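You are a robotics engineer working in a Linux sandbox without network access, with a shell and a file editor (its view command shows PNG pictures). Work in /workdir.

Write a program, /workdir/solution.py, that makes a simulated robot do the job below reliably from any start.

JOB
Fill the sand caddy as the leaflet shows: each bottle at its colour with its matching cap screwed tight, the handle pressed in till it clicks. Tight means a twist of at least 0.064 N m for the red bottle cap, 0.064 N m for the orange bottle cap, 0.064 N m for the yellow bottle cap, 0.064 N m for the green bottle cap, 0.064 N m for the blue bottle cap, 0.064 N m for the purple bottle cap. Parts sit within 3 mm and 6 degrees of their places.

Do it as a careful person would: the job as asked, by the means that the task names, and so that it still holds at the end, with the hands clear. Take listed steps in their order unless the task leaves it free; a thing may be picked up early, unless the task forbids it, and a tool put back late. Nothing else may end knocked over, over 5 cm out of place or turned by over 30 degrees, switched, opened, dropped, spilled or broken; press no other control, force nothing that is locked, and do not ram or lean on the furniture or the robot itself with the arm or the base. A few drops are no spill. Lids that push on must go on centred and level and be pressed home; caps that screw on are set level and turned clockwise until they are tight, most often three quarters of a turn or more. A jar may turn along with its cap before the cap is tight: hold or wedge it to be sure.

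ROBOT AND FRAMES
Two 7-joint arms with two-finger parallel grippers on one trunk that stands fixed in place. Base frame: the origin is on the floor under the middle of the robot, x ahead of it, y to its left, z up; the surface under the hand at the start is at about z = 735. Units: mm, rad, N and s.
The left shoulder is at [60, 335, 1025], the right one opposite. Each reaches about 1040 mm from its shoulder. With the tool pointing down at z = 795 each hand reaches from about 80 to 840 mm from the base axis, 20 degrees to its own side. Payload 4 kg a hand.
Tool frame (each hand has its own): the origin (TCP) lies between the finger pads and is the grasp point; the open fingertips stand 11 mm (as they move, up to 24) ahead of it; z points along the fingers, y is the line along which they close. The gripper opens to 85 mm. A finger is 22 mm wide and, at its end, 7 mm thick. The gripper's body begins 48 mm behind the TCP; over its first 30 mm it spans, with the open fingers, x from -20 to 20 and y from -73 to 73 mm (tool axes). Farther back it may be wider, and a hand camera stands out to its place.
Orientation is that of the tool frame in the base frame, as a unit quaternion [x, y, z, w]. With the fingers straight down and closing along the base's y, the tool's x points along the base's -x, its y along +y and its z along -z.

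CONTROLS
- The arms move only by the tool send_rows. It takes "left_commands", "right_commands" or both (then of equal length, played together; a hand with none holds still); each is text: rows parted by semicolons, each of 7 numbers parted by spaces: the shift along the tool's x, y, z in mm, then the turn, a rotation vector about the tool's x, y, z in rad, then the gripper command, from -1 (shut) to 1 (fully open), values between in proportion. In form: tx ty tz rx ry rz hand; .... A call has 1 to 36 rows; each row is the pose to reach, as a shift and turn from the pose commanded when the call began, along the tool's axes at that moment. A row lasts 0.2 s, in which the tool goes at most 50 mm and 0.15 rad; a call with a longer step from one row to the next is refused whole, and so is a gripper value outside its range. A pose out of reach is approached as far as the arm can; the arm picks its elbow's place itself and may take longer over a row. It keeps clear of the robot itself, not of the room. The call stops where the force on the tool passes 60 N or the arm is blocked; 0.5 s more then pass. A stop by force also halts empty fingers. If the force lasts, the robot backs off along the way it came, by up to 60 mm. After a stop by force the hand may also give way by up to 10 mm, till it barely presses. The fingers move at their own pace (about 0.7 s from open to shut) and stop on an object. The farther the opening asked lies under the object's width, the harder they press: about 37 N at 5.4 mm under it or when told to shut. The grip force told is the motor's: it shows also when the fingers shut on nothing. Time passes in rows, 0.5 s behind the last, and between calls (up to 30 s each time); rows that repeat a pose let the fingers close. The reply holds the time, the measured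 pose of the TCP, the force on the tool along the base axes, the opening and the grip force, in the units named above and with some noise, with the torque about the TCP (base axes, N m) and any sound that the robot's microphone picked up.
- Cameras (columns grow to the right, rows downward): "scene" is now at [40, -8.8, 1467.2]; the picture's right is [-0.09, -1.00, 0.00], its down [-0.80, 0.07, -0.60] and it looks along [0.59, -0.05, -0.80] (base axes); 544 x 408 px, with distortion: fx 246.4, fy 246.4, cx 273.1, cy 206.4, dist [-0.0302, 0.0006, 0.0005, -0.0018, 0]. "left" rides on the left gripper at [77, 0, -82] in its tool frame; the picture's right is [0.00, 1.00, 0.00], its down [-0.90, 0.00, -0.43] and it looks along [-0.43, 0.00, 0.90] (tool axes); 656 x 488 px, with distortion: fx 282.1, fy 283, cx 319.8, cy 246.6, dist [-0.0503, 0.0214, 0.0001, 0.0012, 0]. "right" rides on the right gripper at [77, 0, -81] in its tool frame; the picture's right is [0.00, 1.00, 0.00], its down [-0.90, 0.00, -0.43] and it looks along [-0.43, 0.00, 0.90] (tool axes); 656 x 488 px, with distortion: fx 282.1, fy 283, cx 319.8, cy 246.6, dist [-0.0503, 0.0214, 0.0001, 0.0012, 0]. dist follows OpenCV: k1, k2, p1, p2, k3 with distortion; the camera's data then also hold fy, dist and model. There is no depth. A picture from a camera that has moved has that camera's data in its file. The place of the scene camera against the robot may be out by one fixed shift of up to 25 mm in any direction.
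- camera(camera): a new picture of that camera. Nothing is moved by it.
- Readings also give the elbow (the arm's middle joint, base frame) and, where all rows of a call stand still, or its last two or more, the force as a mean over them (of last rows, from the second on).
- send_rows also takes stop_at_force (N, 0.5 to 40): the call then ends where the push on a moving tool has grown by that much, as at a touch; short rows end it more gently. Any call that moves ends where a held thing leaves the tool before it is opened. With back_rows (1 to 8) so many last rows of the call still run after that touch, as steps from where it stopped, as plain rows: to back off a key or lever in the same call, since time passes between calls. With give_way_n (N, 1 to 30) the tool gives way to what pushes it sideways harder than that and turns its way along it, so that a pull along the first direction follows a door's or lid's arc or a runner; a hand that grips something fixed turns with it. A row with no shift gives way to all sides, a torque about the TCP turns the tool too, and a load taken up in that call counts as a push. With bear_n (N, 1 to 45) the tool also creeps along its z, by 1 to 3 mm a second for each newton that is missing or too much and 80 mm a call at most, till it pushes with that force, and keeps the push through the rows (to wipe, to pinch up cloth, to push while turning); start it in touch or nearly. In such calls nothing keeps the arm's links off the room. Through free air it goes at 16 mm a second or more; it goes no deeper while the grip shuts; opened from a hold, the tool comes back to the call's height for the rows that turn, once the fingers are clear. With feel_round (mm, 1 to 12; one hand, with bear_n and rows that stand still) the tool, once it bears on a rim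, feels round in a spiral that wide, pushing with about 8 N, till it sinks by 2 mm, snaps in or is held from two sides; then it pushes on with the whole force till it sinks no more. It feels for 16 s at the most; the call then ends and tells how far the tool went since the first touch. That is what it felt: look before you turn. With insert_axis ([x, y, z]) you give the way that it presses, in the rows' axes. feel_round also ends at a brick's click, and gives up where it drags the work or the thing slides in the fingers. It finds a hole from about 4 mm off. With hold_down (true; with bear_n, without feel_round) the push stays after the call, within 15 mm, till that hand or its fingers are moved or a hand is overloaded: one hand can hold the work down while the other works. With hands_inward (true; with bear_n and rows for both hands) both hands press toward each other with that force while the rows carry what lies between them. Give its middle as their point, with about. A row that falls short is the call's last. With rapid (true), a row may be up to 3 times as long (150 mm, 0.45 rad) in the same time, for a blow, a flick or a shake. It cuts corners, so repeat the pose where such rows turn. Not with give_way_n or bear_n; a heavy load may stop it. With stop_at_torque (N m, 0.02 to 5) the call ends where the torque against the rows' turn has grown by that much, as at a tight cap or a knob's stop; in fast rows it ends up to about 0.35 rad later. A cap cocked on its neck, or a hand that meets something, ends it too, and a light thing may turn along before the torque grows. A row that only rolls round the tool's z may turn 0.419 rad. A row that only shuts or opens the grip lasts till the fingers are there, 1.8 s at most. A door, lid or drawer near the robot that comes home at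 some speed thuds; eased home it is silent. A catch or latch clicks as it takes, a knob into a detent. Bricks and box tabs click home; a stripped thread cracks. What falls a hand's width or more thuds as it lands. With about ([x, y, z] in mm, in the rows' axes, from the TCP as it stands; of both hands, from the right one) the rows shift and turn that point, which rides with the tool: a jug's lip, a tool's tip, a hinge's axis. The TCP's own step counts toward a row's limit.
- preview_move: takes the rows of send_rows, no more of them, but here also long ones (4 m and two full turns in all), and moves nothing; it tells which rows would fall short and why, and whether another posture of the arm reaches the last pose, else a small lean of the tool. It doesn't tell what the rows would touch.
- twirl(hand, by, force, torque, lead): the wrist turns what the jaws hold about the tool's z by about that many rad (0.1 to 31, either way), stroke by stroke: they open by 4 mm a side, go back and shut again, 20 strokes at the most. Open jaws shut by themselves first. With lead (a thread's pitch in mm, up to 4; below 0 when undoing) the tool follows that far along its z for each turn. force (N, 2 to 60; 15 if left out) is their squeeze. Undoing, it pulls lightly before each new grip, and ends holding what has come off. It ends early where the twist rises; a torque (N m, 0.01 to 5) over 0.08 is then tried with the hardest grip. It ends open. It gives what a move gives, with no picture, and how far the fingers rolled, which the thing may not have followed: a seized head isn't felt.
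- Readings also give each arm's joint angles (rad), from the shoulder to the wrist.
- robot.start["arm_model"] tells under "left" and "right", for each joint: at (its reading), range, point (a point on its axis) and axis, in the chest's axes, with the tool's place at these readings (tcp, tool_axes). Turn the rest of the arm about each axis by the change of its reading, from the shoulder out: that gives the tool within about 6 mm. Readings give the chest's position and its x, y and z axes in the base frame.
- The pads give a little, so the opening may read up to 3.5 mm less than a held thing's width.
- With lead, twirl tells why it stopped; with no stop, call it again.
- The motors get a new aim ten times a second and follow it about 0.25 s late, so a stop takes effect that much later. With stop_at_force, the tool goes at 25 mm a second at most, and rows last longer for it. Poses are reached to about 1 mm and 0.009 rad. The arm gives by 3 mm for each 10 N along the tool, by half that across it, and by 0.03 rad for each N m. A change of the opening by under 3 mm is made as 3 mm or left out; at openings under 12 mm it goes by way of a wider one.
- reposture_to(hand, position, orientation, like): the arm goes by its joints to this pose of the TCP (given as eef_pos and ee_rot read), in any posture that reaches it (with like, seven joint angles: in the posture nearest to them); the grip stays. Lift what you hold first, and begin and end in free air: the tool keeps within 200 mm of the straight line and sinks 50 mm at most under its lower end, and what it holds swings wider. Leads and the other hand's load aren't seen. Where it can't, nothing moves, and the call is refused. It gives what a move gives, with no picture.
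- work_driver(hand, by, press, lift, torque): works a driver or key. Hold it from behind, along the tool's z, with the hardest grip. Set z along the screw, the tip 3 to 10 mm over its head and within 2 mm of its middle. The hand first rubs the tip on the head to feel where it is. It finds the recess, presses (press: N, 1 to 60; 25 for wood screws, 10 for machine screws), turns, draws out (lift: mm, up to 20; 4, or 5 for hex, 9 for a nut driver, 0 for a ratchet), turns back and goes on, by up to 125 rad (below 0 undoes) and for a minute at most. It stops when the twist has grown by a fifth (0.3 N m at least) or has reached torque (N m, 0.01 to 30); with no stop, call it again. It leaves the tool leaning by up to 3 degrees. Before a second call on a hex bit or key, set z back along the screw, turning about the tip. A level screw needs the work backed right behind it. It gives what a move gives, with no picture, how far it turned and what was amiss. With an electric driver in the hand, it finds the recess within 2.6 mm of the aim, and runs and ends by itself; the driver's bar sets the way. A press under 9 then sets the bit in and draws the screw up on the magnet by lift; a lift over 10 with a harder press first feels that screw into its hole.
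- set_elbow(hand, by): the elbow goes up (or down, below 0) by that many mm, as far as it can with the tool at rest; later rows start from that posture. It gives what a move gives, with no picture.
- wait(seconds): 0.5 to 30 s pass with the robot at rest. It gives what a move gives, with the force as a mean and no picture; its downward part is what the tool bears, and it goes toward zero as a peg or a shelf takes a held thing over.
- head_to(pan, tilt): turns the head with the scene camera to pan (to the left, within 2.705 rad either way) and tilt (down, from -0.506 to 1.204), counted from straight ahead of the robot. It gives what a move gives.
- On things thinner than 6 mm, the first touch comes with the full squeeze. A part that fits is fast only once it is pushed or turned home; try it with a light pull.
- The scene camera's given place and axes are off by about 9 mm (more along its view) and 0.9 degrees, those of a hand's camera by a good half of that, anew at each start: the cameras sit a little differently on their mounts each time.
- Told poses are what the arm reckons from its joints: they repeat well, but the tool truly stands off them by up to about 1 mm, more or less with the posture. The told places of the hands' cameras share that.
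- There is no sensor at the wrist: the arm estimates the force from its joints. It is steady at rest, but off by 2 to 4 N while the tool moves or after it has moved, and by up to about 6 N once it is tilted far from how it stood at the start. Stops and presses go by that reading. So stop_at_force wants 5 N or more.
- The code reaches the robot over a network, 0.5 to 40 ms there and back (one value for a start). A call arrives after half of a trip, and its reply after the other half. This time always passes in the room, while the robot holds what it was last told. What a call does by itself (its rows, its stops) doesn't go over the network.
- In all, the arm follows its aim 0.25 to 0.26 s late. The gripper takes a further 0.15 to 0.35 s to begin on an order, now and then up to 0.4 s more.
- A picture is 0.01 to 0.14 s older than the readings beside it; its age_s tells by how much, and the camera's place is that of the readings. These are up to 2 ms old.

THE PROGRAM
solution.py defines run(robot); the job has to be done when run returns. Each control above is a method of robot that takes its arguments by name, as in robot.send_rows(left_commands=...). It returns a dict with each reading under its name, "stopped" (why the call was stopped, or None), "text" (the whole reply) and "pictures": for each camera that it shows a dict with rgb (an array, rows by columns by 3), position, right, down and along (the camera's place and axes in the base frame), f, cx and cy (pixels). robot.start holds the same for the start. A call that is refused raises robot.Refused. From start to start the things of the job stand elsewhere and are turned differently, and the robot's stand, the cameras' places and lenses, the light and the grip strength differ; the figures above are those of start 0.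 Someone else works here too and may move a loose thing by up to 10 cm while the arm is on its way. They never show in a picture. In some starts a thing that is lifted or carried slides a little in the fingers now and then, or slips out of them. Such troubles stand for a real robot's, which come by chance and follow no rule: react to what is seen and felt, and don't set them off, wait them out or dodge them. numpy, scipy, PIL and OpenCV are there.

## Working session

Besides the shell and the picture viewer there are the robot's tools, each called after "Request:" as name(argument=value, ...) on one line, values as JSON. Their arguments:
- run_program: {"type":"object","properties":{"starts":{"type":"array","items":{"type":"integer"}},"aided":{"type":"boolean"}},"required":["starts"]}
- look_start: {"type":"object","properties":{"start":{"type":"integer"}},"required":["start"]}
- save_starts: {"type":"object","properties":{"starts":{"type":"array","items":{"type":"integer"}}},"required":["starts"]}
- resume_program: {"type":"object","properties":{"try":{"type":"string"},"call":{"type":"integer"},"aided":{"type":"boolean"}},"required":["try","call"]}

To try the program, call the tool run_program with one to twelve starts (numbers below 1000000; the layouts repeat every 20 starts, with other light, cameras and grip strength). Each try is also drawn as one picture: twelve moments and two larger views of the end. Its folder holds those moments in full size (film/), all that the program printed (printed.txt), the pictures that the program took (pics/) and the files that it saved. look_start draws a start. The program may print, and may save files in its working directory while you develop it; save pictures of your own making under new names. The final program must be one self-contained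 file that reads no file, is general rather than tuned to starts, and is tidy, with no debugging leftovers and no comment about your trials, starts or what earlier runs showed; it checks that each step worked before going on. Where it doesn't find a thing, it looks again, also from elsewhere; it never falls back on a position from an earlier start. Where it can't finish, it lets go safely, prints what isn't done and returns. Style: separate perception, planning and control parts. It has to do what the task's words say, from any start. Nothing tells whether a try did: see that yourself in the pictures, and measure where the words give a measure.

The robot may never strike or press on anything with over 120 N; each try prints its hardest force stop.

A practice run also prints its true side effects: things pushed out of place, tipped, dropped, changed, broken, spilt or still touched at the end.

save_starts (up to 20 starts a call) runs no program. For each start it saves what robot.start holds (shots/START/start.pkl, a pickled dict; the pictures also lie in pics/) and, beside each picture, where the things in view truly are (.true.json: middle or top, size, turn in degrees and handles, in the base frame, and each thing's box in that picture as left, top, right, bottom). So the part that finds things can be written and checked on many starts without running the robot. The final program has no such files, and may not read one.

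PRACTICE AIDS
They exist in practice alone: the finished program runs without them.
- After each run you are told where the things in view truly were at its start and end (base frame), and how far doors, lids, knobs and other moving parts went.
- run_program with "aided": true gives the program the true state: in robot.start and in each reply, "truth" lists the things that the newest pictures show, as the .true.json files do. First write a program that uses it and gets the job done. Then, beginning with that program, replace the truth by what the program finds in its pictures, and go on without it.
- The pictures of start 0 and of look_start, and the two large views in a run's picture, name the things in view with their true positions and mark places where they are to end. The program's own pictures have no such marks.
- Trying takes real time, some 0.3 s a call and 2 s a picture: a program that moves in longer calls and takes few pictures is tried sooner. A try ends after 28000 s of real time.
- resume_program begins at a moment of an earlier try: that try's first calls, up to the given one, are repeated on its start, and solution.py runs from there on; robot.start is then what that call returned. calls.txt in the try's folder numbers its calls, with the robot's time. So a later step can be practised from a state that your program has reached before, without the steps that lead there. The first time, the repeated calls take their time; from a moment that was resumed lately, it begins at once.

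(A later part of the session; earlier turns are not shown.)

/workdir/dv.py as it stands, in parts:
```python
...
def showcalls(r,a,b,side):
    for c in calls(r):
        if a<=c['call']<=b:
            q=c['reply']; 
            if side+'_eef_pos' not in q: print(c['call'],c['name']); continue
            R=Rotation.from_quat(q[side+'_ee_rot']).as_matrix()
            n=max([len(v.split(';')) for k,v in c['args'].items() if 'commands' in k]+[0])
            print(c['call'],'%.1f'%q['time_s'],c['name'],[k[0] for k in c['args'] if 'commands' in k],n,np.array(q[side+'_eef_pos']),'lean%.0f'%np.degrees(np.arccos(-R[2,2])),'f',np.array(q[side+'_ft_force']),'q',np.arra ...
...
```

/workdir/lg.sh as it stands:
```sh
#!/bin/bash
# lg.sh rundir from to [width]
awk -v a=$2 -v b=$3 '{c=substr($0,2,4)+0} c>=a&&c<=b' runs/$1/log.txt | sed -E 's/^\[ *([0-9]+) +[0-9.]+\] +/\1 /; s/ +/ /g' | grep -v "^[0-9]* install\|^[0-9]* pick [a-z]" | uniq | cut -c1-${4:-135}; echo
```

```bash
cd /workdir && grep -n "FORCED" runs/022_start*/log.txt | cut -c1-140; ./lg.sh 022_start172 205 275 150
```

```text
runs/022_start160/log.txt:90:[ 127  260.6]   FORCED DROP red cap from 14.411072225741577
runs/022_start160/log.txt:145:[ 198  490.4]   FORCED DROP yellow cap from 15.241588246000674
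runs/022_start160/log.txt:180:[ 246  630.7]   FORCED DROP green bottle from 28.31961985020132
runs/022_start160/log.txt:208:[ 290  710.7]   FORCED DROP blue bottle from 96.39929287896382
runs/022_start160/log.txt:329:[ 438 1095.9]   FORCED DROP spoon from 118.4987693155042
runs/022_start160/log.txt:358:[ 479 1158.1]   FORCED DROP funnel from 118.11460282718588
runs/022_start160/log.txt:396:[ 534 1259.2]   FORCED DROP handle from 118.2330206324308
runs/022_start163/log.txt:64:[ 123  292.5]   FORCED DROP orange bottle from 91.22168937258562
runs/022_start163/log.txt:182:[ 267  674.3]   FORCED DROP blue bottle from 95.16312210194837
runs/022_start163/log.txt:225:[ 327  781.4]   FORCED DROP green cap from 30.257665839681977
runs/022_start163/log.txt:275:[ 386  922.3]   FORCED DROP blue cap from 29.31570502569548
runs/022_start163/log.txt:328:[ 452 1137.9]   FORCED DROP brush from 95.95966192207413
runs/022_start163/log.txt:357:[ 494 1207.5]   FORCED DROP spoon from 119.12518276619392
runs/022_start163/log.txt:403:[ 552 1302.3]   FORCED DROP handle from 116.26805088119545
runs/022_start165/log.txt:50:[ 108  264.3]   FORCED DROP red bottle from 28.51965773195832
runs/022_start165/log.txt:129:[ 227  471.2]   FORCED DROP red cap from 15.032499190637282
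runs/022_start165/log.txt:204:[ 319  771.8]   FORCED DROP green bottle from 28.15946123564379
runs/022_start165/log.txt:318:[ 464 1113.3]   FORCED DROP purple cap from 29.795470748795196
runs/022_start169/log.txt:65:[ 125  276.6]   FORCED DROP orange bottle from 27.995122847887956
runs/022_start169/log.txt:95:[ 169  350.8]   FORCED DROP yellow bottle from 28.345838928630656
runs/022_start169/log.txt:198:[ 296  708.8]   FORCED DROP blue bottle from 95.16057233547792
runs/022_start169/log.txt:267:[ 390  919.8]   FORCED DROP blue cap from 29.259819125906006
runs/022_start169/log.txt:322:[ 464 1156.1]   FORCED DROP brush from 28.89880256710012
runs/022_start169/log.txt:353:[ 508 1226.5]   FORCED DROP spoon from 29.63803204190799
runs/022_start169/log.txt:384:[ 554 1306.2]   FORCED DROP funnel from 28.455210808568722
runs/022_start172/log.txt:87:[ 153  310.6]   FORCED DROP yellow bottle from 27.888388059859835
runs/022_start172/log.txt:137:[ 218  458.8]   FORCED DROP orange cap from 14.708593949739566
runs/022_start172/log.txt:232:[ 317  622.7]   FORCED DROP yellow cap from 14.895321534891877
runs/022_start177/log.txt:116:[ 182  431.1]   FORCED DROP orange cap from 14.57313976460216
runs/022_start177/log.txt:171:[ 254  656.9]   FORCED DROP green bottle from 27.923078096151926
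runs/022_start177/log.txt:231:[ 332  769.3]   FORCED DROP green cap from 14.922439188475664
runs/022_start177/log.txt:284:[ 401  990.8]   FORCED DROP purple cap from 28.74058540989745
runs/022_start177/log.txt:317:[ 446 1124.4]   FORCED DROP brush from 96.4063897556997
runs/022_start177/log.txt:382:[ 578 1452.4]   FORCED DROP spoon from 119.41020364797623
runs/022_start177/log.txt:441:[ 665 1610.3]   FORCED DROP handle from 25.321905509137878
206 inspect -> red cap -6.29 [502.4 -98.5 812.1] t0.4 h-0 err[ 0.4 -0.5 0.1] t0 h-59
206 picking -> (<right [ 618.5 -330.1 771. ] lean0 o46 c0.1> <hold [ 0. 0. 27.] lean0 w29>)
209 track -> orange cap True [ 619.2 -329.7 753. ] t0.0 h0 err[ 0.2 0.3 -0. ] t0 h-83
209 close_on right orange cap <hold [ 0. 0. 27.] lean0 w29> [ 619.2 -329.7 771. ]
211 feel -> short 1.1 f [ 0.5 0. -0.5]
212 grip -> width 28.8 force 32.5
213 set_in right <right [476.3 -37.7 836.4] lean0 o46 c0.3>
216 in_hand -> orange cap rating 0.78 moved [-0.5 0.1 0.5] turned [-0. 1. 0.]
216 line_up -> orange cap home [477.7 -37.3 836.9] caddy [524. -17.3 749. ] t0.0 h113 err[-0. -0.3 0. ] t0 h113
218 in_hand -> orange cap rating 0.83 moved [-0.3 -0. 0.3] turned [ 0. 0.8 -0. ]
218 line_up -> orange cap home [478.4 -37. 837.1] caddy [524.3 -17.2 749. ] t0.0 h113 err[ 0.3 -0.2 0. ] t0 h113
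218 FORCED DROP orange cap from 14.708593949739566
219 !! Trying to put in the orange cap: the orange cap left the right hand.
232 survey -> [477.9 -37.6 851.6] hints () cpu10.9
232 picking -> (<right [477. -37.9 836.1] lean0 o46 c0.2> <hold [ 0. 0. 27.] lean0 w29>)
234 track -> orange cap True [477.1 -37.8 818. ] t0.0 h0 err[0.1 0.2 0. ] t0 h-72
234 close_on right orange cap <hold [ 0. 0. 27.] lean0 w29> [477.1 -37.8 836. ]
236 feel -> short 0.1 f [-0.6 -0.1 -0.1]
237 grip -> width 28.4 force 33.4
238 set_in right <right [476.5 -37.6 836.4] lean0 o46 c0.3>
240 in_hand -> orange cap rating 0.78 moved [-0.1 0.1 0.1] turned [-0. -0.7 -0. ]
240 line_up -> orange cap home [477.1 -37.8 836.5] caddy [524.2 -17.2 749. ] t0.0 h113 err[ 0.2 -0.2 0. ] t0 h113
242 in_hand -> orange cap rating 0.74 moved [-0.3 0. 0. ] turned [ 0. 0.7 -0. ]
242 line_up -> orange cap home [477.5 -37.6 836.5] caddy [524.2 -17.4 749. ] t0.0 h113 err[ 0.2 -0.4 0. ] t0 h113
243 !! Trying to put in the orange cap: the right arm did not get there: it fell short.
243 set_in right <right [476.6 -37.4 836.5] lean0 o46 c0.3>
246 in_hand -> orange cap rating 0.81 moved [-0.1 -0. -0.1] turned [ 0. 1. -0.]
246 line_up -> orange cap home [477.8 -37.1 836.4] caddy [524.4 -17.4 749. ] t0.0 h113 err[ 0.4 -0.4 0. ] t0 h113
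248 in_hand -> orange cap rating 0.84 moved [ 0.1 0.1 -0.1] turned [ 0. 0.5 -0. ]
248 line_up -> orange cap home [477.6 -36.8 836.3] caddy [524.4 -17.4 749. ] t0.0 h113 err[ 0.4 -0.4 0. ] t0 h113
249 !! Trying to put in the orange cap: the right arm did not get there: it fell short.
249 set_in right <right [477.1 -37.2 836.3] lean2 o46 c0.3>
252 in_hand -> orange cap rating 0.82 moved [ 0.1 -0. -0.1] turned [ 0. 0.5 -0. ]
252 line_up -> orange cap home [477.4 -36.4 836.2] caddy [524.2 -17.3 749. ] t0.0 h113 err[ 0.2 -0.3 0. ] t0 h113
254 in_hand -> orange cap rating 0.82 moved [ 0. 0. -0.1] turned [ 0. 0.3 -0. ]
254 line_up -> orange cap home [477.7 -36.3 836.2] caddy [524.3 -17.3 749. ] t0.0 h113 err[ 0.3 -0.3 0. ] t0 h113
256 in_hand -> orange cap rating 0.83 moved [ 0. 0. -0.] turned [ 0. 0.1 -0. ]
256 line_up -> orange cap home [477.8 -36.1 836.2] caddy [524.4 -17.3 749. ] t0.0 h113 err[ 0.4 -0.3 0. ] t0 h113
258 in_hand -> orange cap rating 0.79 moved [ 0. 0. -0.] turned [ 0. 0.3 -0. ]
258 line_up -> orange cap home [477.9 -36. 836.1] caddy [524.4 -17.3 749. ] t0.0 h113 err[ 0.4 -0.3 0. ] t0 h113
259 !! Trying to put in the orange cap: the right arm did not get there: it fell short.
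259 set_in right <right [477.4 -36.9 836.1] lean3 o46 c0.3>
263 in_hand -> orange cap rating 0.82 moved [ 0. 0. -0.] turned [ 0. 0.7 -0. ]
263 line_up -> orange cap home [477.9 -35.6 836.1] caddy [524.3 -17.2 749. ] t0.0 h113 err[ 0.3 -0.2 0. ] t0 h113
265 in_hand -> orange cap rating 0.79 moved [ 0. 0. -0.] turned [ 0. 0.2 -0. ]
265 line_up -> orange cap home [478.1 -35.6 836.1] caddy [524.4 -17.2 749. ] t0.0 h113 err[ 0.4 -0.2 0. ] t0 h113
266 !! Trying to put in the orange cap: the right arm did not get there: it fell short.
266 set_in right <right [477.5 -36.7 836.1] lean4 o46 c0.4>
269 in_hand -> orange cap rating 0.80 moved [-0. -0. -0.] turned [ 0. 0.3 -0. ]
269 line_up -> orange cap home [478. -35.7 836.1] caddy [524.2 -17.2 749. ] t0.0 h113 err[ 0.2 -0.2 0. ] t0 h113
271 in_hand -> orange cap rating 0.80 moved [ 0. 0. -0.] turned [ 0. 0. -0.]
271 line_up -> orange cap home [478. -35.5 836.1] caddy [524.2 -17.1 749. ] t0.0 h113 err[ 0.2 -0.1 -0. ] t0 h113
272 !! Trying to put in the orange cap: the right arm did not get there: it fell short.
272 set_in right <right [477.3 -36.5 836.1] lean4 o46 c0.3>
275 in_hand -> orange cap rating 0.80 moved [ 0. -0. -0.] turned [ 0. 0.1 -0. ]
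275 line_up -> orange cap home [478.3 -35.6 836.1] caddy [524.3 -17.2 749. ] t0.0 h113 err[ 0.3 -0.2 -0. ] t0 h113
```

```bash
cd /workdir && cat src/e_scene.py src/b_things.py
```

```text
class Scene:
    """Where all things are, as far as the pictures have shown."""

    def __init__(self):
        shape = bottle_shape()
        self.bottles = [Bottle(colour, shape) for colour in POCKETS]
        self.caps = [Cap(bottle) for bottle in self.bottles]
        self.spoon = Spoon()
        self.sticks = [brush(), self.spoon]
        self.tools = self.sticks + [funnel()]
        self.handle = handle()
        self.parts = self.bottles + self.caps + self.tools + [self.handle]
        self.caddy = Thing("caddy", caddy_shape(), any_heading(np.eye(4)))
        self.leaflet = Thing("leaflet", leaflet_shape(), [(turn(Z, -1), 2)])
        self.parts_board = Thing("parts board", parts_board_shape(), any_heading(np.eye(4)))
        self.bottle_board = Thing("bottle board", bottle_board_shape(), [(np.eye(4), np.pi)])
        self.fixtures = [self.leaflet, self.parts_board, self.bottle_board]
        self.carried = None

    def others(self, *but):
        """Shapes and poses of all things that are known, but for these and the one in a hand."""
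        return [(thing.shape, thing.frame) for thing in [self.caddy] + self.fixtures + self.parts
                if thing.frame is not None and thing not in but and thing is not self.carried]

    def skyline(self):
        """How high a part may reach whose place is not known, or that has been moved unseen."""
        unsure = [part for part in self.parts if part.frame is None] + self.bottles[:1]
        return RACK_FLOOR + max(part.shape.corners[:, 2].max() for part in unsure)

    def contents(self):
        return [part for part in self.parts if part.placed]

    def move_caddy(self, frame):
        if self.caddy.frame is not None:
            for part in self.contents():
                part.frame = frame @ inverse(self.caddy.frame) @ part.frame
        self.caddy.frame = frame

    def rate(self, thing, frame, views):
        """How sure it is that a thing is where it is expected, and how much of it shows. Glare can wash out its colour."""
        edges, colours, length = evidence(thing.shape, frame, views, self.others(thing))
        return edges * (0.3 + 0.7 * colours), length

    def find_large(self, thing, views, spread=LEVEL, least=0.4):
        """Look for the caddy or a fixture all over the table; tells whether it was found, rated at least so high."""
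        others = self.others(thing, *self.contents())
        rated = proposals(Sweep(views, (640, 0), (400, 520), 5.0), thing.shape, thing.rests, [TABLE_Z], others, 4, spread)
        if not rated or rated[0][0] < least:
            return False
        frame = on_table(fit(thing.shape, rated[0][1], views, spread, others))
        if thing is self.caddy:
            self.move_caddy(frame)
        else:
            thing.frame = frame
        return True

    def refit_fixtures(self, views):
        for thing in self.fixtures:
            if thing.frame is None:
                self.find_large(thing, views)
            else:
                thing.frame = fit(thing.shape, thing.frame, views, (1, 1, 0, 0, 0, 0.01), self.others(thing))

    def track_caddy(self, view, screens=()):
        """Follow the caddy in a close view; tells whether it is still about where it was."""
        for reaches in ((3, 2, 1.2, 0.8), (14, 10, 7, 5, 3, 2, 1.2, 0.8)):
            before = self.caddy.frame
            self.move_caddy(fit(self.caddy.shape, before, [view], LEVEL, self.others(self.caddy) + list(screens), reaches))
            if evidence(self.caddy.shape, self.caddy.frame, [view], self.others(self.caddy) + list(screens))[0] > 0.55:
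                return True
            self.move_caddy(before)
        return False

    def settle(self, thing, frame, views, spread):
        """Fit a thing closely: as plumb if it is nearly so, and as resting on the table or a board if it nearly does."""
        if tilt(frame) < 0.07 and thing not in self.sticks:
            middle = shift(*apply(frame, thing.shape.centre))
            frame = middle @ pose(rotation=swing(frame[:3, 2], Z * np.sign(frame[2, 2]))) @ inverse(middle) @ frame
            spread = (*spread[:3], 0, 0, spread[5])
        others = self.others(thing)
        frame = fit(thing.shape, frame, views, spread, others, (2.5, 1.5, 1))
        lowest = apply(frame, thing.shape.corners)[:, 2].min()
        gap = min((lowest - floor for floor in (TABLE_Z, TABLE_Z + BOARD)), key=abs)
        if abs(gap) < 3 and overlap(thing.shape, shift(z=-gap) @ frame, others) < 0.03:
            frame, spread = shift(z=-gap) @ frame, (*spread[:2], 0.1, *spread[3:])
        frame = fit(thing.shape, frame, views, spread, others, (1.5, 0.8))
        if thing in self.sticks and tilt(frame) > 1.2:
            return self.laid_flat(thing, frame, views)
        return right_way_round(frame, views, others) if isinstance(thing, Cap) else frame

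    def laid_flat(self, stick, frame, views):
        """A stick's pose, changed to lying flat on the table, a board or the caddy unless the views speak against that."""
        lying, others = stick.rests[-1][0], self.others(stick)
        rest = stick.shape.resting(turn(Z, np.arctan2(*frame[1::-1, 2]) - np.arctan2(*lying[1::-1, 2])) @ lying)
        offset = apply(frame, stick.shape.centre) - apply(rest, stick.shape.centre)
        options = [(0.8, frame)] + [(1.0, fit(stick.shape, shift(*offset[:2], floor) @ rest, views, LEVEL, others, (7, 4, 2.5, 1.5, 1)))
                                    for floor in TABLE_Z + np.array([0, BOARD, CADDY_TOP]) if abs(floor - offset[2]) < 14]
        return max(options, key=lambda option: option[0] * self.rate(stick, option[1], views)[0] -
                   overlap(stick.shape, option[1], others))[1]

    def track(self, thing, views):
        """Follow a part in new views; tells whether it was seen. It counts as lost if they ought to show it and do not."""
        spread = (3, 3, 0.4, 0.01, 0.01, 0.1) if len(views) == 1 else (3, 3, 2, 0.05, 0.05, 0.1)
        frame = fit(thing.shape, thing.frame, views, spread, self.others(thing), (5, 3.5))
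        frame = self.settle(thing, frame, views, spread)
        rating, length = self.rate(thing, frame, views)
        if length < 60:
            return False
        if rating < 0.3:
            thing.lose()
            return False
        thing.move_to(frame)
        return True

    def neighbours_stayed(self, part, view):
        """Whether the loose parts round this one are where they were, as far as the view shows them."""
        near = [other for other in self.parts if other is not part and other.frame is not None and not other.placed and
                np.linalg.norm((other.frame - part.frame)[:2, 3]) < 130]
        for other in near:
            frame = fit(other.shape, other.frame, [view], (2, 2, 1, 0.02, 0.02, 0.05), self.others(other))
            rating, length = self.rate(other, frame, [view])
            if length > 150 and rating < 0.15:
                other.lose()
        return all(other.frame is not None for other in near)

    def fit_seated(self, part, place, views, heights=(0,)):
        """Follow a part that is in the caddy, starting from these heights over its place; tells whether it is there."""
        twin = min(part.twins, key=lambda twin: np.linalg.norm(place @ twin - part.frame))
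        if part in self.tools:
            leans = [np.eye(4)] + [turn(axis, 0.06) for axis in ring(1, count=6)]
            rolls = [turn(Z, angle) for angle in ((0, 0.25, -0.25, 0.6, -0.6, 1.2, -1.2) if len(part.twins) == 2 else (0,))]
            starts = [place @ lean @ twin @ roll for lean in leans for roll in rolls]
            spread = (0.5, 0.5, 0.4, 0.04, 0.04, 0.3)
        else:
            starts, spread = [shift(z=height) @ place @ twin for height in heights], (0.5, 0.5, 3, 0.02, 0.02, 0.03)
        frames = [fit(part.shape, start, views, spread, self.others(part), (2.5, 1.5, 1, 0.8), place) for start in starts]
        (rating, length), frame = max(((self.rate(part, frame, views), frame) for frame in frames), key=lambda entry: entry[0])
        if rating >= 0.25:
            part.move_to(frame)
        return rating >= 0.25 or length < 40

    def candidates(self, part, sweep, tries, tumbled):
        """Rated poses of a lost part, the best first. One that may have tumbled is also sought leaning on or lying across others."""
        floors = [TABLE_Z, TABLE_Z + BOARD] + [RACK_FLOOR] * (not isinstance(part, (Bottle, Cap)))
        rated = proposals(sweep, part.shape, part.rests, floors + [TABLE_Z + CADDY_TOP] * tumbled, self.others(), tries, LOOSE)
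        if tumbled and not (rated and rated[0][0] > 0.5):
            floors = TABLE_Z + np.array([0, BOARD, CADDY_TOP, 47, 66, 86])
            leaning = proposals(sweep, part.shape, part.rests + part.leanings(), floors, self.others(), 12, LOOSE)
            rated += [(0.85 * rating, frame) for rating, frame in leaning]
        return sorted(rated, key=lambda entry: -entry[0])

    def plausible(self, part, frame, views):
        """Whether a part can be at a pose: not in the table, a board or another of its kind, and mostly in plain view."""
        core = apply(frame, part.shape.core)
        sunk = core[:, 2] < TABLE_Z
        for board in (self.parts_board, self.bottle_board):
            if board.frame is not None:
                sunk |= board.shape.solids[0].distance(apply(inverse(board.frame), core)) < 0
        kin = [(shape, place) for shape, place in self.others() if shape is part.shape]
        return (sunk.mean() < 0.06 and overlap(part.shape, frame, kin) < 0.2 and
                any(view.shows(core, self.others()).mean() > 0.45 for view in views))

    def seek(self, lost, sweep, tumbled):
        """Look for lost parts of one shape in a sweep; returns places that merit a closer look, each with its part."""
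        first, free, hints = lost[0], list(lost), []
        tries = 4 if isinstance(first, Cap) else 8 + 2 * len(lost)
        least = 0.37 if tumbled or isinstance(first, Bottle) else 0.45
        for rating, frame in self.candidates(first, sweep, tries, tumbled):
            if free and rating > 0.2:
                frame = self.settle(free[-1], frame, sweep.views, LOOSE)
                if not self.plausible(free[-1], frame, sweep.views):
                    continue
                if rating > least:
                    free.pop().move_to(frame)
                else:
                    hints += [(part, apply(frame, part.shape.centre)) for part in free]
        return hints

    def update(self, views, spot, wanted, tumbled=None):
        """Check the loose parts that the views show, and look around a spot for those of the wanted that are lost.

        tumbled is the one that may lie any way round. Returns places that merit a closer look, each with its part.
        """
        for part in self.parts:
            if part.frame is not None and not part.placed and np.abs(part.frame[:2, 3] - spot[:2]).max() < 130:
                self.track(part, views)
        sweep, hints = Sweep(views, spot[:2], (200, 190)), []
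        bottles = [part for part in wanted if part.frame is None and part in self.bottles]
        for part in wanted:
            if part.frame is None and part not in self.bottles:
                hints += self.seek([part], sweep, part is tumbled)
        if bottles:
            for bottle in bottles:
                bottle.votes = None
            hints += self.seek(bottles, sweep, tumbled in bottles)
            self.name_bottles(views)
        return hints

    def name_bottles(self, views):
        """Share out the loose bottles that are known among the colours still to be placed."""
        loose = [bottle for bottle in self.bottles if not bottle.placed and bottle is not self.carried]
        seen = [(bottle.frame, bottle.votes or sand_votes(bottle.frame, views, self.others(bottle)))
                for bottle in loose if bottle.frame is not None]
        table = np.array([[votes[bottle.colour] for bottle in loose] for _, votes in seen]).reshape(-1, len(loose))
        for bottle in loose:
            bottle.frame = bottle.votes = None
        for row, column in zip(*linear_sum_assignment(table, maximize=True)):
            loose[column].frame, loose[column].votes = seen[row]

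    def in_hand(self, thing, held, view, screens=()):
        """The pose in the tool's frame of a held thing, which may have slid or turned between the pads."""
        screens = self.others(thing) + list(screens)
        pinch = view.tool @ shift(z=12)

        def attempt(frame, spread, reaches):
            frame = fit(thing.shape, frame, [view], spread, screens, reaches, pinch)
            return evidence(thing.shape, frame, [view], screens)[0], frame

        rating, frame = attempt(view.tool @ held, (1.5, 0.7, 0.7, 0.008, 0.02, 0.008), (2.5, 1.5, 1, 0.7))
        down = unit(-view.tool[2, :3] * (1, 0, 1))
        slides = [(slide, 0) for slide in (0, 5, 10, 15)], (1.5, 0.7, 4, 0.008, 0.02, 0.008), 1.08
        swings = [(2, angle) for angle in (0, 0.15, -0.15, 0.35, -0.35)], (4, 0.7, 4, 0.008, 0.15, 0.008), 1.25
        for guesses, spread, margin in (slides, swings):
            starts = [pinch @ shift(*down * slide) @ turn(Y, angle) @ inverse(pinch) @ view.tool @ held for slide, angle in guesses]
            better, other = max((attempt(start, spread, (4, 3, 2, 1.3, 1, 0.7)) for start in starts), key=lambda entry: entry[0])
            if better > margin * rating:
                rating, frame = better, other
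        if isinstance(thing, Cap):
            frame = right_way_round(frame, [view], screens)
        return inverse(view.tool) @ frame, rating


# A way to hold a thing: the tool's pose in the thing's frame, the width between the pads, and how poor a choice it is.
Hold = collections.namedtuple("Hold", "tool width cost")


def holds(point, width, depth, leans, cost=0.0, closing=Y, coming=-Z):
    """Holds on a point that lies depth ahead of the TCP, with the tool leaning about its closing line by degrees."""
    axes = np.array([np.cross(closing, coming), closing, coming]).T
    return [Hold(pose(point, axes) @ turn(Y, np.radians(lean)) @ shift(z=-depth), width, cost)
            for lean in sorted({*leans, *(-lean for lean in leans)}, key=abs)]


def levelled(frame):
    """The pose rolled about its own z so that its y lies level."""
    x, y, _ = (np.cross(Z, frame[:3, 2]) if tilt(frame) > 0.3 else Y) @ frame[:3, :3]
    return frame @ turn(Z, np.arctan2(-x, y))


def any_heading(rotation):
    return [(turn(Z, (k - 0.5) * np.pi / 2) @ rotation, np.pi / 2) for k in range(4)]


class Thing:
    """A thing on the table: what is known of it beforehand, and where it is thought to be.

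    rests are the ways it can lie, each with the range of headings to try; it looks and serves the same after
    each of `turns` equal turns about its z. The first of its holds is the one from straight above.
    goal is its pose in the caddy, reached by going down by depth; set in lightly, it may stay short of that by slack.
    misses are the tool's poses at which it could not be taken up.
    """

    def __init__(self, name, shape, rests, turns=1, ways=(), goal=None, depth=0.0, slack=2.5):
        self.name, self.shape, self.rests, self.holds = name, shape, rests, ways
        self.twins = [turn(Z, 2 * np.pi * k / turns) for k in range(turns)]
        self.goal, self.depth, self.slack = goal, depth, slack
        self.frame = self.last_place = None
        self.placed = False
        self.misses = []

    def leanings(self):
        """The ways it can lean on other things, like its rests."""
        axes = (X, Y) if len(self.twins) == 2 else (X,)
        return [way for axis in axes for k in range(1, 8) for way in any_heading(turn(axis, k * np.pi / 8))]

    def lose(self, place=None):
        """Forget the pose, but not whereabouts the thing was."""
        if place is not None or self.frame is not None:
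            self.last_place = self.frame[:3, 3] if place is None else place
        self.frame, self.placed = None, False

    def askew(self, place):
        """Whether the thing leans or, unless it is round, is turned by more than half of what its place allows."""
        turned = 0 if len(self.twins) > 4 else wrap(heading(inverse(place) @ self.frame), 2 * np.pi / len(self.twins))
        return tilt(self.frame) > 0.045 or abs(turned) > 0.07

    def move_to(self, frame):
        """Take a new pose; a round thing is rolled so that its y lies level."""
        self.frame = levelled(frame) if len(self.twins) > 4 else frame


class Bottle(Thing):
    def __init__(self, colour, shape):
        ways = (holds((0, 0, 46), 34, 16, (0, 10, 20, 30)) + holds((0, 0, 44), 34, 10, (40, 50, 60), 0.1) +
                holds((0, 0, 34), 34, 12, (60, 75, 90, 105), 0.1) + holds((0, 0, 19), 34, 14, (75, 90, 105, 120), 0.1))
        super().__init__(f"{colour} bottle", shape, [(np.eye(4), np.pi / 2)] + any_heading(turn(X, np.pi / 2)), 4, ways,
                         shift(*POCKETS[colour], 7), 21)
        self.colour = colour
        self.votes = None


class Cap(Thing):
    """SET_ON and TIGHT are heights over the bottle's foot; rolled is how far the fingers have turned it since it was set on."""

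    SET_ON, TIGHT, PITCH, TORQUE = 67.4, 61.3, 3.0, 0.09

    def __init__(self, bottle):
        ways = (holds((0, 0, 9), 28.6, 18, (0,)) + holds((0, 0, 10), 28.6, 18.5, (12, 24), 0.1) + holds((0, 0, 11), 28.6, 21, (40,), 0.3) +
                holds((0, 0, 9), 28.6, 18, (90, 140, 155, 180), 0.1) + holds((0, 0, 9), 18, 16, (0,), 1.0, Z, -X))
        rests = [(np.eye(4), 0), (turn(Y, np.pi), 0), (turn(Y, np.pi / 2), np.pi)]
        super().__init__(f"{bottle.colour} cap", cap_shape(bottle.colour), rests, 24, ways,
                         bottle.goal @ shift(z=self.SET_ON), 8, 4)
        self.bottle = bottle
        self.rolled = 0.0


def rod_holds(closing):
    """Holds with the very fingertips on the rod of the brush or the spoon, which also serve where it lies flat."""
    ways = holds((0, 0, 60), 6, 21, (45, 60, 75), 0.4, closing) + holds((0, 0, 28), 6, 21, (60, 75, 105), 0.2, closing)
    for height, cost in ((60, 0.4), (44, 0.5), (28, 0.2), (14, 0.8), (2, 1.2)):
        ways += holds((0, 0, height), 6, 23.4, (90,), cost, closing)
    return ways


def brush():
    ways = (holds((0, 0, 62), 6.8, 8, (0, 10, 20, 30)) + rod_holds(Y) +
            holds((0, 0, 76), 6.8, 22, (90,), 0.8) + holds((0, 0, 99), 10.4, 21.5, (90,), 1.2))
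    return Thing("brush", brush_shape(), [(np.eye(4), 0)] + any_heading(turn(X, 1.546)), 24, ways, shift(86, 0, 6), 22)


class Spoon(Thing):
    def __init__(self):
        ways = (holds((0, 0, 76), 6, 8, (0, 10, 20, 30)) + holds((0, 0, 87), 17.4, 14, (0, 10, 20, 30), 0.4, X) +
                holds((0, 0, 90), 17.4, 23.4, (90,), 1.2, X))
        super().__init__("spoon", spoon_shape(), [(np.eye(4), np.pi)] + any_heading(turn(X, np.pi / 2)), 2,
                         ways + rod_holds(X) + rod_holds(Y), shift(52, 0, 6), 22)

    def move_to(self, frame):
        """Take a new pose; where the spoon lies, its bowl lies flat."""
        self.frame = levelled(frame) @ turn(Z, np.pi / 2) if tilt(frame) > 1.2 else frame


def funnel():
    ways = (holds((0, 0, 57), 40, 13, (0, 10, 20, 30)) + holds((0, 0, 57), 40, 14, (45, 60, 75, 90, 105), 0.1) +
            holds((0, 0, 53), 40, 14, (60, 75, 90), 0.15) + holds((0, 0, 18), 8, 20, (60, 75, 90, 120, 150), 0.6) +
            holds((0, 0, 57), 40, 16, (150, 180), 0.3))
    rests = [(np.eye(4), 0), (turn(Y, np.pi), 0)] + any_heading(turn(Y, 1.1)) + any_heading(turn(Y, 1.4))
    return Thing("funnel", funnel_shape(), rests, 24, ways, shift(-66, 0, 6), 22)


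def handle():
    ways = holds((0, 0, 114), 20, 11, (0, 12, 25)) + holds((0, 0, 114), 54.6, 14, (0, 15, 30, 45, 60, 75, 90), 0.3, X)
    for height in (32, 46, 60, 74, 88):
        ways += holds((0, 0, height), 19.2, 19, (60, 75, 90, 105, 120), abs(height - 68) / 120, X)
        ways += holds((0, 0, height), 19.2, 17, (60, 80, 100), 0.3 + abs(height - 60) / 120)
    ways += holds((0, 0, 85), 19.2, 15, (45,), 0.3, X) + holds((0, 0, 7), 14, 19, (75, 90, 105), 0.8, X)
    ways += holds((0, 0, 50), 19.2, 14, (150, 180), 0.3)
    for closing, coming in itertools.product((Z, -Z), (Y, -Y)):
        ways += holds((22, 0, 114.7), 17, 18, (0, 15), 0.9, closing, coming)
    ways += holds((16, 0, 114.7), 18.4, 14, (0, 12), 1.0, Y, -X) + holds((16, 0, 114.7), 17, 14, (0,), 1.0, Z, -X)
    rests = [(np.eye(4), np.pi), (turn(X, np.pi), np.pi)] + any_heading(turn(X, np.pi / 2)) + any_heading(turn(Y, 1.38))
    return Thing("handle", handle_shape(), rests, 2, ways, shift(0, 0, CADDY_TOP - 18.6), 18.6, 10)
```

```bash
cd /workdir && cat dv.py | head -80; python -c "
from dv import *
showcalls('022_start172',234,246,'right')
"; ./lg.sh 022_start172 275 400 150 | grep -v "in_hand\|line_up" | head -70; ls runs/022_start172 runs/022_start172/film
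```

```text
exec(open('/workdir/dev2.py').read())
def loadall(path):
    out=[]
    with open(path,'rb') as f:
        while True:
            try: out.append(pickle.load(f))
            except EOFError: return out
def rdir(r): return glob.glob('/workdir/runs/%s*'%r)[0] if not os.path.isdir('/workdir/runs/'+r) else '/workdir/runs/'+r
def calls(r): return loadall(rdir(r)+'/calls.pkl')
def vlog(r):
    import json
    L=loadall(rdir(r)+'/views.pkl'); F=sorted((f for f in glob.glob(rdir(r)+'/pics/*.json') if 'true' not in f and 'scene' not in f),key=lambda f:int(os.path.basename(f).split('_')[0]))
    k=0
    for d in L:
        for i in range(k,len(F)):
            if np.abs(np.array(json.load(open(F[i]))['position'])-d['pic']['position']).max()<0.06 and not os.path.basename(F[i]).startswith('000'): d['file']=F[i][:-4]+'png'; k=i+1; break
    return {d['call']:d for d in L}
def getview(r,d,arm_state=None):
    cam=Camera(); a=(arm_state or d['state'])['arms'][d['side']]; cam.mount=a['mount']; cam.gains=a['gains']
    p=dict(d['pic']); p['rgb']=cv2.imread(d['file'])[...,::-1].copy()
    v=View(p,cam,d['tp'],d['w']); v.call=d['call']; v.side=d['side']; return v
class FakeRobot:
    class Refused(Exception): pass
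def mkjob(r,st=None):
    R=FakeRobot(); R.start=pickle.load(open(rdir(r)+'/start.pkl','rb')); j=Job(R)
    if st:
        s=j.scene; by={t.name:t for t in [s.caddy]+s.fixtures+s.parts}
        for n,d in st['things'].items(): by[n].__dict__.update(d)
        s.carried=by.get(st['carried']); j.done=[by[n] for n in st['done']]
        for a in j.arms:
            d=st['arms'][a.side]; a.aim,a.opening,a.part,a.hold=d['aim'],d['opening'],by.get(d['part']),d['hold'] and Hold(*d['hold'])
            a.camera.mount,a.camera.gains=d['mount'],d['gains']
        j.by=by
    return j
def showcalls(r,a,b,side):
    for c in calls(r):
        if a<=c['call']<=b:
            q=c['reply']; 
            if side+'_eef_pos' not in q: print(c['call'],c['name']); continue
            R=Rotation.from_quat(q[side+'_ee_rot']).as_matrix()
            n=max([len(v.split(';')) for k,v in c['args'].items() if 'commands' in k]+[0])
            print(c['call'],'%.1f'%q['time_s'],c['name'],[k[0] for k in c['args'] if 'commands' in k],n,np.array(q[side+'_eef_pos']),'lean%.0f'%np.degrees(np.arccos(-R[2,2])),'f',np.array(q[side+'_ft_force']),'q',np.array(q[side+'_joint angles']),'w',q[side+'_width'],(q['stopped'] or '')[:60])
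def overlay(v,items,scale=1.5):
    im=cv2.resize(v.rgb[...,::-1],None,fx=scale,fy=scale,interpolation=cv2.INTER_CUBIC)
    for sh,F in items:
        P=apply(F,sh.outline(apply(inverse(F),v.eye))[0])
        if len(P)==0: continue
        P=P[v.shows(P)]
        for q in (v.project(P)+0.5)*scale-0.5: cv2.circle(im,tuple(np.clip(q*8,-1e5,1e5).astype(int)),6,(255,255,0),-1,cv2.LINE_AA,3)
    cv2.putText(im,str(v.call),(5,20),0,0.6,(0,0,255),2)
    return im
234 camera
235 501.7 send_rows ['r'] 1 [477.1 -37.4 885.9] lean0 f [ 1.4 -1.9 -0.7] q [ 0.57  0.63 -0.06  1.52  0.03  0.99 -0.11] w 46.0 
236 504.2 send_rows ['r'] 10 [477.2 -37.8 836. ] lean0 f [-0.6 -0.1 -0.1] q [ 0.59  0.69 -0.03  1.58  0.02  0.87 -0.1 ] w 46.0 
237 505.8 send_rows ['r'] 1 [477.2 -37.5 836.2] lean0 f [-0.2  0.1 -0.5] q [ 0.59  0.7  -0.02  1.57  0.02  0.88 -0.1 ] w 28.4 
238 507.1 send_rows ['r'] 4 [476.9 -37.9 866.1] lean0 f [-0.4 -0.9 -1.6] q [ 0.59  0.65 -0.03  1.54  0.02  0.95 -0.1 ] w 28.4 
239 508.3 send_rows ['r'] 2 [476.  -38.2 866.4] lean0 f [ 0.2  0.3 -0.5] q [ 0.57  0.65 -0.07  1.56  0.05  0.93  0.02] w 28.4 
240 camera
241 509.3 send_rows ['r'] 1 [476.7 -37.6 853.6] lean0 f [-2.1 -0.7  3.1] q [ 0.57  0.67 -0.07  1.57  0.05  0.9   0.02] w 28.1 
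242 camera
243 510.2 send_rows ['r'] 1 [478.3 -36.5 853.1] lean0 f [-4.  -1.6  9.8] q [ 0.57  0.68 -0.06  1.55  0.05  0.92  0.01] w 28.1 
244 511.4 send_rows ['r'] 1 [477.4 -37.8 858.6] lean0 f [-0.8 -0.7 -1.4] q [ 0.57  0.67 -0.07  1.55  0.05  0.93  0.02] w 28.1 
245 512.1 send_rows ['r'] 1 [477.  -38.2 866.1] lean0 f [-0.7 -0.2 -1.4] q [ 0.57  0.65 -0.07  1.54  0.05  0.95  0.02] w 28.1 
246 camera
278 !! Trying to put in the orange cap: the right arm did not get there: it fell short.
278 set_in right <right [477.5 -36.8 836.1] lean4 o46 c0.4>
284 !! Trying to put in the orange cap: the right arm did not get there: it fell short.
284 set_in right <right [477.6 -36.6 836.1] lean4 o46 c0.4>
290 !! Trying to put in the orange cap: the right arm did not get there: it fell short.
290 set_in right <right [477.2 -36.5 836. ] lean4 o46 c0.3>
297 ~ send_rows stopped in row 9 (right hand): touch 
297 feel -> short 5.0 f [ 1. -1.2 -0.5]
299 screw_on orange cap
300 inspect -> orange cap 1.41 [477. -37.3 819.8] t0.5 h-0 err[1. 0.7 0.8] t0 h-67
302 feel -> short 0.5 f [-0.2 0.3 0.2]
303 ~ twirl the twist at the wrist rose to the torque asked for 
303 twirl -> (12.25 True)
305 inspect -> orange cap -7.14 [476.1 -37.2 811.3] t0.4 h0 err[ 0.1 0.8 -0.7] t0 h-72
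305 picking -> (<right [ 598.6 -214. 771. ] lean0 o46 c0.0> <hold [ 0. 0. 27.] lean0 w29>)
308 track -> yellow cap True [ 599.2 -214.1 753. ] t0.0 h-0 err[ 0.2 -0.1 0. ] t0 h116
308 close_on right yellow cap <hold [ 0. 0. 27.] lean0 w29> [ 599.2 -214.1 771. ]
310 feel -> short 0.7 f [ 0. -0.4 -0.5]
311 grip -> width 28.4 force 33.2
312 set_in right <right [449.8 22.7 836.4] lean0 o46 c0.3>
317 FORCED DROP yellow cap from 14.895321534891877
318 !! Trying to put in the yellow cap: the yellow cap left the right hand.
333 survey -> [451.2 23.3 851.7] hints () cpu8.7
333 picking -> (<left [450.7 23.7 836.3] lean0 o46 c0.3> <hold [ 0. 0. 27.] lean0 w29>)
335 track -> yellow cap True [450.5 23.9 818.2] t0.0 h0 err[-0.5 0.9 0.2] t0 h144
335 close_on left yellow cap <hold [ 0. 0. 27.] lean0 w29> [450.5 23.9 836.2]
337 feel -> short 0.5 f [ 1.6 -1.8 0.3]
338 grip -> width 28.4 force 33.3
339 set_in left <left [450. 22.8 836.4] lean0 o46 c0.3>
342 !! Trying to put in the yellow cap: the left arm did not get there: it fell short.
342 set_in left <left [450.2 23.8 836.6] lean0 o46 c0.3>
348 !! Trying to put in the yellow cap: the left arm did not get there: it fell short.
348 set_in left <left [450.7 23.5 836.3] lean0 o46 c0.3>
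352 !! Trying to put in the yellow cap: the left arm did not get there: it fell short.
352 set_in left <left [450.7 23.4 836.1] lean0 o46 c0.3>
356 !! Trying to put in the yellow cap: the left arm did not get there: it fell short.
356 set_in left <left [450.7 23.7 835.9] lean0 o46 c0.3>
360 !! Trying to put in the yellow cap: the left arm did not get there: it fell short.
360 set_in left <left [450.7 23.7 835.7] lean1 o46 c0.3>
364 !! Trying to put in the yellow cap: the left arm did not get there: it fell short.
364 set_in left <left [450.7 23.5 835.6] lean1 o46 c0.3>
368 !! Trying to put in the yellow cap: the left arm did not get there: it fell short.
368 set_in left <left [450.6 23.4 835.5] lean1 o46 c0.3>
372 !! Trying to put in the yellow cap: the left arm did not get there: it fell short.
372 set_in left <left [450.7 23.6 835.4] lean2 o46 c0.3>
376 !! Trying to put in the yellow cap: the left arm did not get there: it fell short.
376 set_in left <left [450.5 23.7 835.3] lean2 o46 c0.3>
380 !! Trying to put in the yellow cap: the left arm did not get there: it fell short.
380 set_in left <left [450.4 23.7 835.2] lean2 o46 c0.3>
384 !! Trying to put in the yellow cap: the left arm did not get there: it fell short.
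384 withdraw
384 lay_down left
387 ~ send_rows stopped in row 2 (left hand): the force on the tool passed its limit at 66 N (the readings are from after the stop) 
387 !! Trying to lay down what is held: the left arm did not get there: stopped in row 2 (left hand): the force on the tool passed its limit at 66 N (
387 lay_down left
388 ~ send_rows stopped in row 1 (left hand): the force on the tool passed its limit at 66 N (the readings are from after the stop) 
388 !! Trying to lay down what is held: the left arm did not get there: stopped in row 1 (left hand): the force on the tool passed its limit at 66 N (
388 !! Gave up: could not lay down what is held.
388 !! Not done: yellow cap, green bottle, blue bottle, purple bottle, green cap, blue cap, purple cap, brush, spoon, funnel, handle.
388 END cpu 89 mem 213 MB

runs/022_start172:
calls.pkl
calls.txt
film
film.png
log.txt
pics
printed.txt
solution.py
start.pkl
states.pkl
views.pkl

runs/022_start172/film:
00_0s.png
01_33s.png
02_57s.png
03_92s.png
04_139s.png
05_171s.png
06_215s.png
07_256s.png
08_319s.png
09_442s.png
10_528s.png
11_706s.png
```

```bash
cd /workdir && grep -l take_off runs/*/log.txt; grep -h -A6 "take_off" runs/*/log.txt | head -30 | cut -c1-150; cat src/g_plan.py | sed -n 1,215p
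```

```text
runs/015_start42/log.txt
[ 180  408.8] take_off right red cap [579.9  62.7 830.4]
[ 181  411.9]  feel -> short 0.8 f [-2.  -0.5 -0.7]
[ 182  471.4]     ~ twirl it has come off its thread and is still held 
[ 182  471.4]  twirl -> (12.57 False)
[ 183  472.1]  grip -> width 28.3 force 37.9
[ 184  477.6] {'text': "time_s: 477.6\nleft_eef_pos: [330.0, 400.2, 1001.8]\nleft_ee_rot: [1.0, 0.0, 0.0, -0.001]\nleft_ft_force: [-0.4, 1.0, -0.1]\nl
[ 184  477.6] install red cap


class Obstacles:
    """Shapes that a moving shape has to keep clear of, above a floor."""

    def __init__(self, items, floor=TABLE_Z):
        self.floor = floor
        self.solids = [(solid, inverse(frame)) for shape, frame in items for solid in shape.solids]
        corners = [apply(frame, solid.corners) for shape, frame in items for solid in shape.solids]
        self.low = np.array([points.min(0) for points in corners]).reshape(-1, 3)
        self.high = np.array([points.max(0) for points in corners]).reshape(-1, 3)

    def gap(self, shape, frame, limit=16.0):
        """The least distance to them, up to limit; below zero where the shape cuts into one."""
        points = apply(frame, shape.hull)
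        gap = min(limit, points[:, 2].min() - self.floor)
        close = (self.low < points.max(0) + limit).all(1) & (self.high > points.min(0) - limit).all(1)
        x, y, z = points.T.copy()
        for index in np.flatnonzero(close):
            low, high = self.low[index] - limit, self.high[index] + limit
            near = (z < high[2]) & (z > low[2]) & (x > low[0]) & (x < high[0]) & (y > low[1]) & (y < high[1])
            if near.any():
                solid, back = self.solids[index]
                gap = min(gap, solid.distance(apply(back, points[near])).min())
        return gap


STANDOFF = 65.0
MAX_LEAN = 0.9
CADDY_REACH = 685.0

# Where a hand grips or lets go, how far it is open there, and how poor a choice that is.
Stance = collections.namedtuple("Stance", "cost arm tool opening")
# A thing changing hands: its pose in the room, and how the second hand takes it.
Relay = collections.namedtuple("Relay", "cost frame stance hold")


def plumb_tool(position, bearing):
    """The tool pointing down, with its camera toward the bearing."""
    return pose(position, rot(Z * bearing) @ np.diag([1.0, -1.0, -1.0]))


def lean_of(tool):
    return angle_between(tool[:3, 2], -Z)


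def straight(start, end, step, twist_step=0.13):
    """Poses from start (left out) to end, no farther apart than the steps."""
    count = max(np.linalg.norm(end[:3, 3] - start[:3, 3]) / step, np.linalg.norm(rotvec(inverse(start) @ end)) / twist_step)
    count = max(1, int(np.ceil(count)))
    return [blend(start, end, k / count) for k in range(1, count + 1)]


def cheapest(options, evaluate):
    """The best outcome among options that begin with a lower bound of their cost; None if none works out."""
    best = None
    for option in sorted(options, key=lambda option: option[0]):
        if best is not None and option[0] >= best[0]:
            break
        outcome = evaluate(*option)
        if outcome is not None and (best is None or outcome[0] < best[0]):
            best = outcome
    return best


class Planner:
    """Chooses grips, places, viewpoints and routes for the scene as it is known."""

    def __init__(self, scene, arms):
        self.scene, self.arms = scene, arms
        self.flank = Shape([Solid(block((-400, 400), (-150, 150), (0, 130)), spacing=100)])

    def partner(self, arm):
        return self.arms[arm is self.arms[0]]

    def flanks(self):
        """The room beside the boards, where other things stand that are not looked at."""
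        boards = ((self.scene.bottle_board, 85), (self.scene.parts_board, 100))
        return [(self.flank, shift(board.frame[0, 3], board.frame[1, 3] + np.sign(board.frame[1, 3]) * (half + 230), TABLE_Z))
                for board, half in boards if board.frame is not None]

    def stance(self, cost, arm, tool, width, obstacles):
        """How a hand best opens round a width at this pose, coming along its axis and leaving upward; None if it can't."""
        joints = arm.kinematics.solve(tool)
        if joints is None or arm.kinematics.solve(arm.kinematics.eased(tool @ shift(z=-STANDOFF))) is None:
            return None
        shut = hand_shape(round(width))
        if obstacles.gap(shut, tool) < 0.8:
            return None
        rising = min(obstacles.gap(shut, shift(z=height) @ tool) for height in (9, 22, 40))
        options = []
        for play in (9, 6, 3.5):
            opening = 2 * round(max(width / 2 + play, 8))
            hand = hand_shape(opening)
            gap = min(rising, *(obstacles.gap(hand, tool @ shift(z=-back)) for back in (8, 20, 40, STANDOFF)))
            if min(gap, obstacles.gap(hand, tool)) > 0.8:
                options.append((0.8 * max(0, 1 - gap / 10) ** 2 + 0.04 * (9 - play), opening))
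            if gap > 9:
                break
        if not options:
            return None
        tightness, opening = min(options)
        cost += tightness + 0.04 * abs(joints[6]) + 0.01 * max(0, 45 - arm.kinematics.slack(tool))
        cost += min(1.5, -0.03 * Obstacles(self.flanks(), 0).gap(hand_shape(opening), tool, 0))
        return Stance(cost, arm, tool, opening)

    def placing(self, arm, part, hold):
        """The best stance for setting a part, so held, in its place."""
        tools = [self.scene.caddy.frame @ part.goal @ twin @ hold.tool for twin in part.twins]
        if lean_of(tools[0]) > MAX_LEAN:
            return None
        obstacles = Obstacles(self.scene.others(part))
        return cheapest([(1.2 * lean_of(tool) + 0.04 * self.awkwardness(arm, tool), tool) for tool in tools],
                        lambda cost, tool: self.stance(cost, arm, tool, hold.width, obstacles))

    @staticmethod
    def awkwardness(arm, tool):
        """How far the camera is turned from pointing away from the shoulder."""
        return angle_between(tool[:3, 0] * (1, 1, 0), (tool[:3, 3] - arm.kinematics.shoulder) * (1, 1, 0))

    @staticmethod
    def parting(first, second):
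        """The least gap between two hands that have these holds on one part, while either comes or leaves."""
        return min(Obstacles([(hand_shape(round(still.width)), still.tool)], -np.inf).gap(
            hand_shape(2 * round(moving.width / 2 + 8)), moving.tool @ shift(z=-back))
            for still, moving in ((first, second), (second, first)) for back in range(0, 81, 16))

    def relay(self, giver, part, hold):
        """The best way for the other hand to take a part over, from straight above its top."""
        taker, options = self.partner(giver), []
        for second in part.holds:
            if lean_of(second.tool) < 0.25 and angle_between(hold.tool[:3, 2], second.tool[:3, 2]) > 0.7:
                for twin in part.twins[::max(1, len(part.twins) // 4)]:
                    tool = twin @ second.tool
                    camera_between = 1 - tool[:3, 0] @ hold.tool[:3, 2]
                    options.append((second.cost + lean_of(tool) + 0.1 * camera_between, second._replace(tool=tool)))

        def evaluate(cost, second):
            opening = 2 * round(second.width / 2 + 8)
            gap = self.parting(hold, second)
            placing = self.placing(taker, part, second) if gap > 4 else None
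            frame = self.meeting(giver, part, hold, second) if placing else None
            if frame is None:
                return None
            cost += placing.cost + 0.04 * max(0, 16 - gap)
            return Relay(cost, frame, Stance(0, taker, frame @ second.tool, opening), second)

        return cheapest(options, evaluate)

    def meeting(self, giver, part, first, second):
        """A pose for a part, low over the table's front, at which both hands can have these holds on it."""
        a, b = first.tool[:3, 2], second.tool[:3, 2]
        across = unit(a - b)
        middle = unit(a + b) if np.linalg.norm(a + b) > 0.2 else unit(np.cross(across, first.tool[:3, 1]))
        local = np.array([across, middle, np.cross(across, middle)])
        obstacles = Obstacles(self.scene.others(part))
        hands = ((giver, first), (self.partner(giver), second))
        for z, x, roll, yaw in itertools.product((810, 860, 920, 980), (420, 360, 480), (0, -0.5, 0.5, 3.14), (0, 0.4, -0.4)):
            world = rot(Z * yaw) @ rot(Y * roll) @ np.array([-giver.sign * Y, -Z, giver.sign * X]).T
            frame = pose((x, 0, z), world @ local) @ shift(*-part.shape.centre)
            if all(lean_of(frame @ hold.tool) < 1.65 and obstacles.gap(hand_shape(60), tool) > 15 and
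                   arm.kinematics.solve(tool) is not None
                   for arm, hold in hands for tool in (frame @ hold.tool, frame @ hold.tool @ shift(z=-STANDOFF))):
                if obstacles.gap(part.shape, frame) > 15:
                    return frame
        return None

    def picking(self, part, frame):
        """The best stance and hold for taking a part up from a pose, counting what it then takes to set it in place."""
        obstacles, options, onward = Obstacles(self.scene.others(part)), [], {}
        for arm, (index, hold), twin in itertools.product(self.arms, enumerate(part.holds), part.twins):
            tool = frame @ twin @ hold.tool
            if lean_of(tool) < MAX_LEAN and arm.kinematics.slack(tool) > 10:
                cost = hold.cost + 1.2 * lean_of(tool) + 0.04 * self.awkwardness(arm, tool) + 0.2 * (arm.sign * tool[1, 3] < 0)
                cost += 0.6 * sum(np.linalg.norm((tool - miss) * (20, 20, 20, 1)) < 10 for miss in part.misses)
                options.append((cost + min(1.2 * lean_of(hold.tool), 1.0), cost, arm, index, tool))

        def evaluate(_, cost, arm, index, tool):
            hold = part.holds[index]
            stance = self.stance(cost, arm, tool, hold.width, obstacles)
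            if stance is None:
                return None
            if (arm, index) not in onward:
                onward[arm, index] = self.carrying_on(arm, part, hold)[0]
            return stance.cost + onward[arm, index], stance, hold

        best = cheapest(options, evaluate)
        return best and best[1:]

    def behind(self, part, bearing, moves):
        """The best stance for shut fingers that are to push a part toward a bearing, through these moves."""
        hull, hand = apply(part.frame, part.shape.hull), hand_shape(0)
        obstacles, pushed = Obstacles(self.scene.others(part)), Obstacles([(part.shape, part.frame)], 0)
        way, across, _ = rot(Z * bearing).T
        spot = np.append((hull[np.argmin(hull @ way)] - 18 * way)[:2], hull[:, 2].min() + 1.5)
        tips = [pose(rotation=rot(lean)) @ plumb_tool((0, 0, tip_reach(0)), bearing + quarter * np.pi / 2)
                for lean in (0 * way, 0.3 * way, -0.3 * way, 0.3 * across) for quarter in range(4)]
        tools = [shift(*spot + aside * across) @ hand.resting(tip) for aside in (0, 4, -4, 8, -8) for tip in tips]

        def evaluate(cost, arm, tool):
            sweep = [move @ tool for move in moves + [shift(z=25), shift(z=STANDOFF), shift(z=40) @ moves[-1]]]
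            if (all(obstacles.gap(hand, step) > 1 for step in sweep) and pushed.gap(hand, tool) > 2 and
                    pushed.gap(hand, moves[2] @ tool) < -1.5 and all(arm.kinematics.solve(step) is not None for step in sweep)):
                return Stance(cost, arm, tool, 0)
            return None

        return cheapest([(lean_of(tool) + 0.1 * self.awkwardness(arm, tool) + (arm.sign * tool[1, 3] < 0), arm, tool)
                         for arm in self.arms for tool in tools], evaluate)

    def pushing(self, part):
        """How to push a part to where it can best be gripped: a stance and the shift from there; None if there is no way."""
        others = self.scene.others(part)

        def evaluate(cost, length, bearing):
            way = rot(Z * bearing)[:, 0]
```

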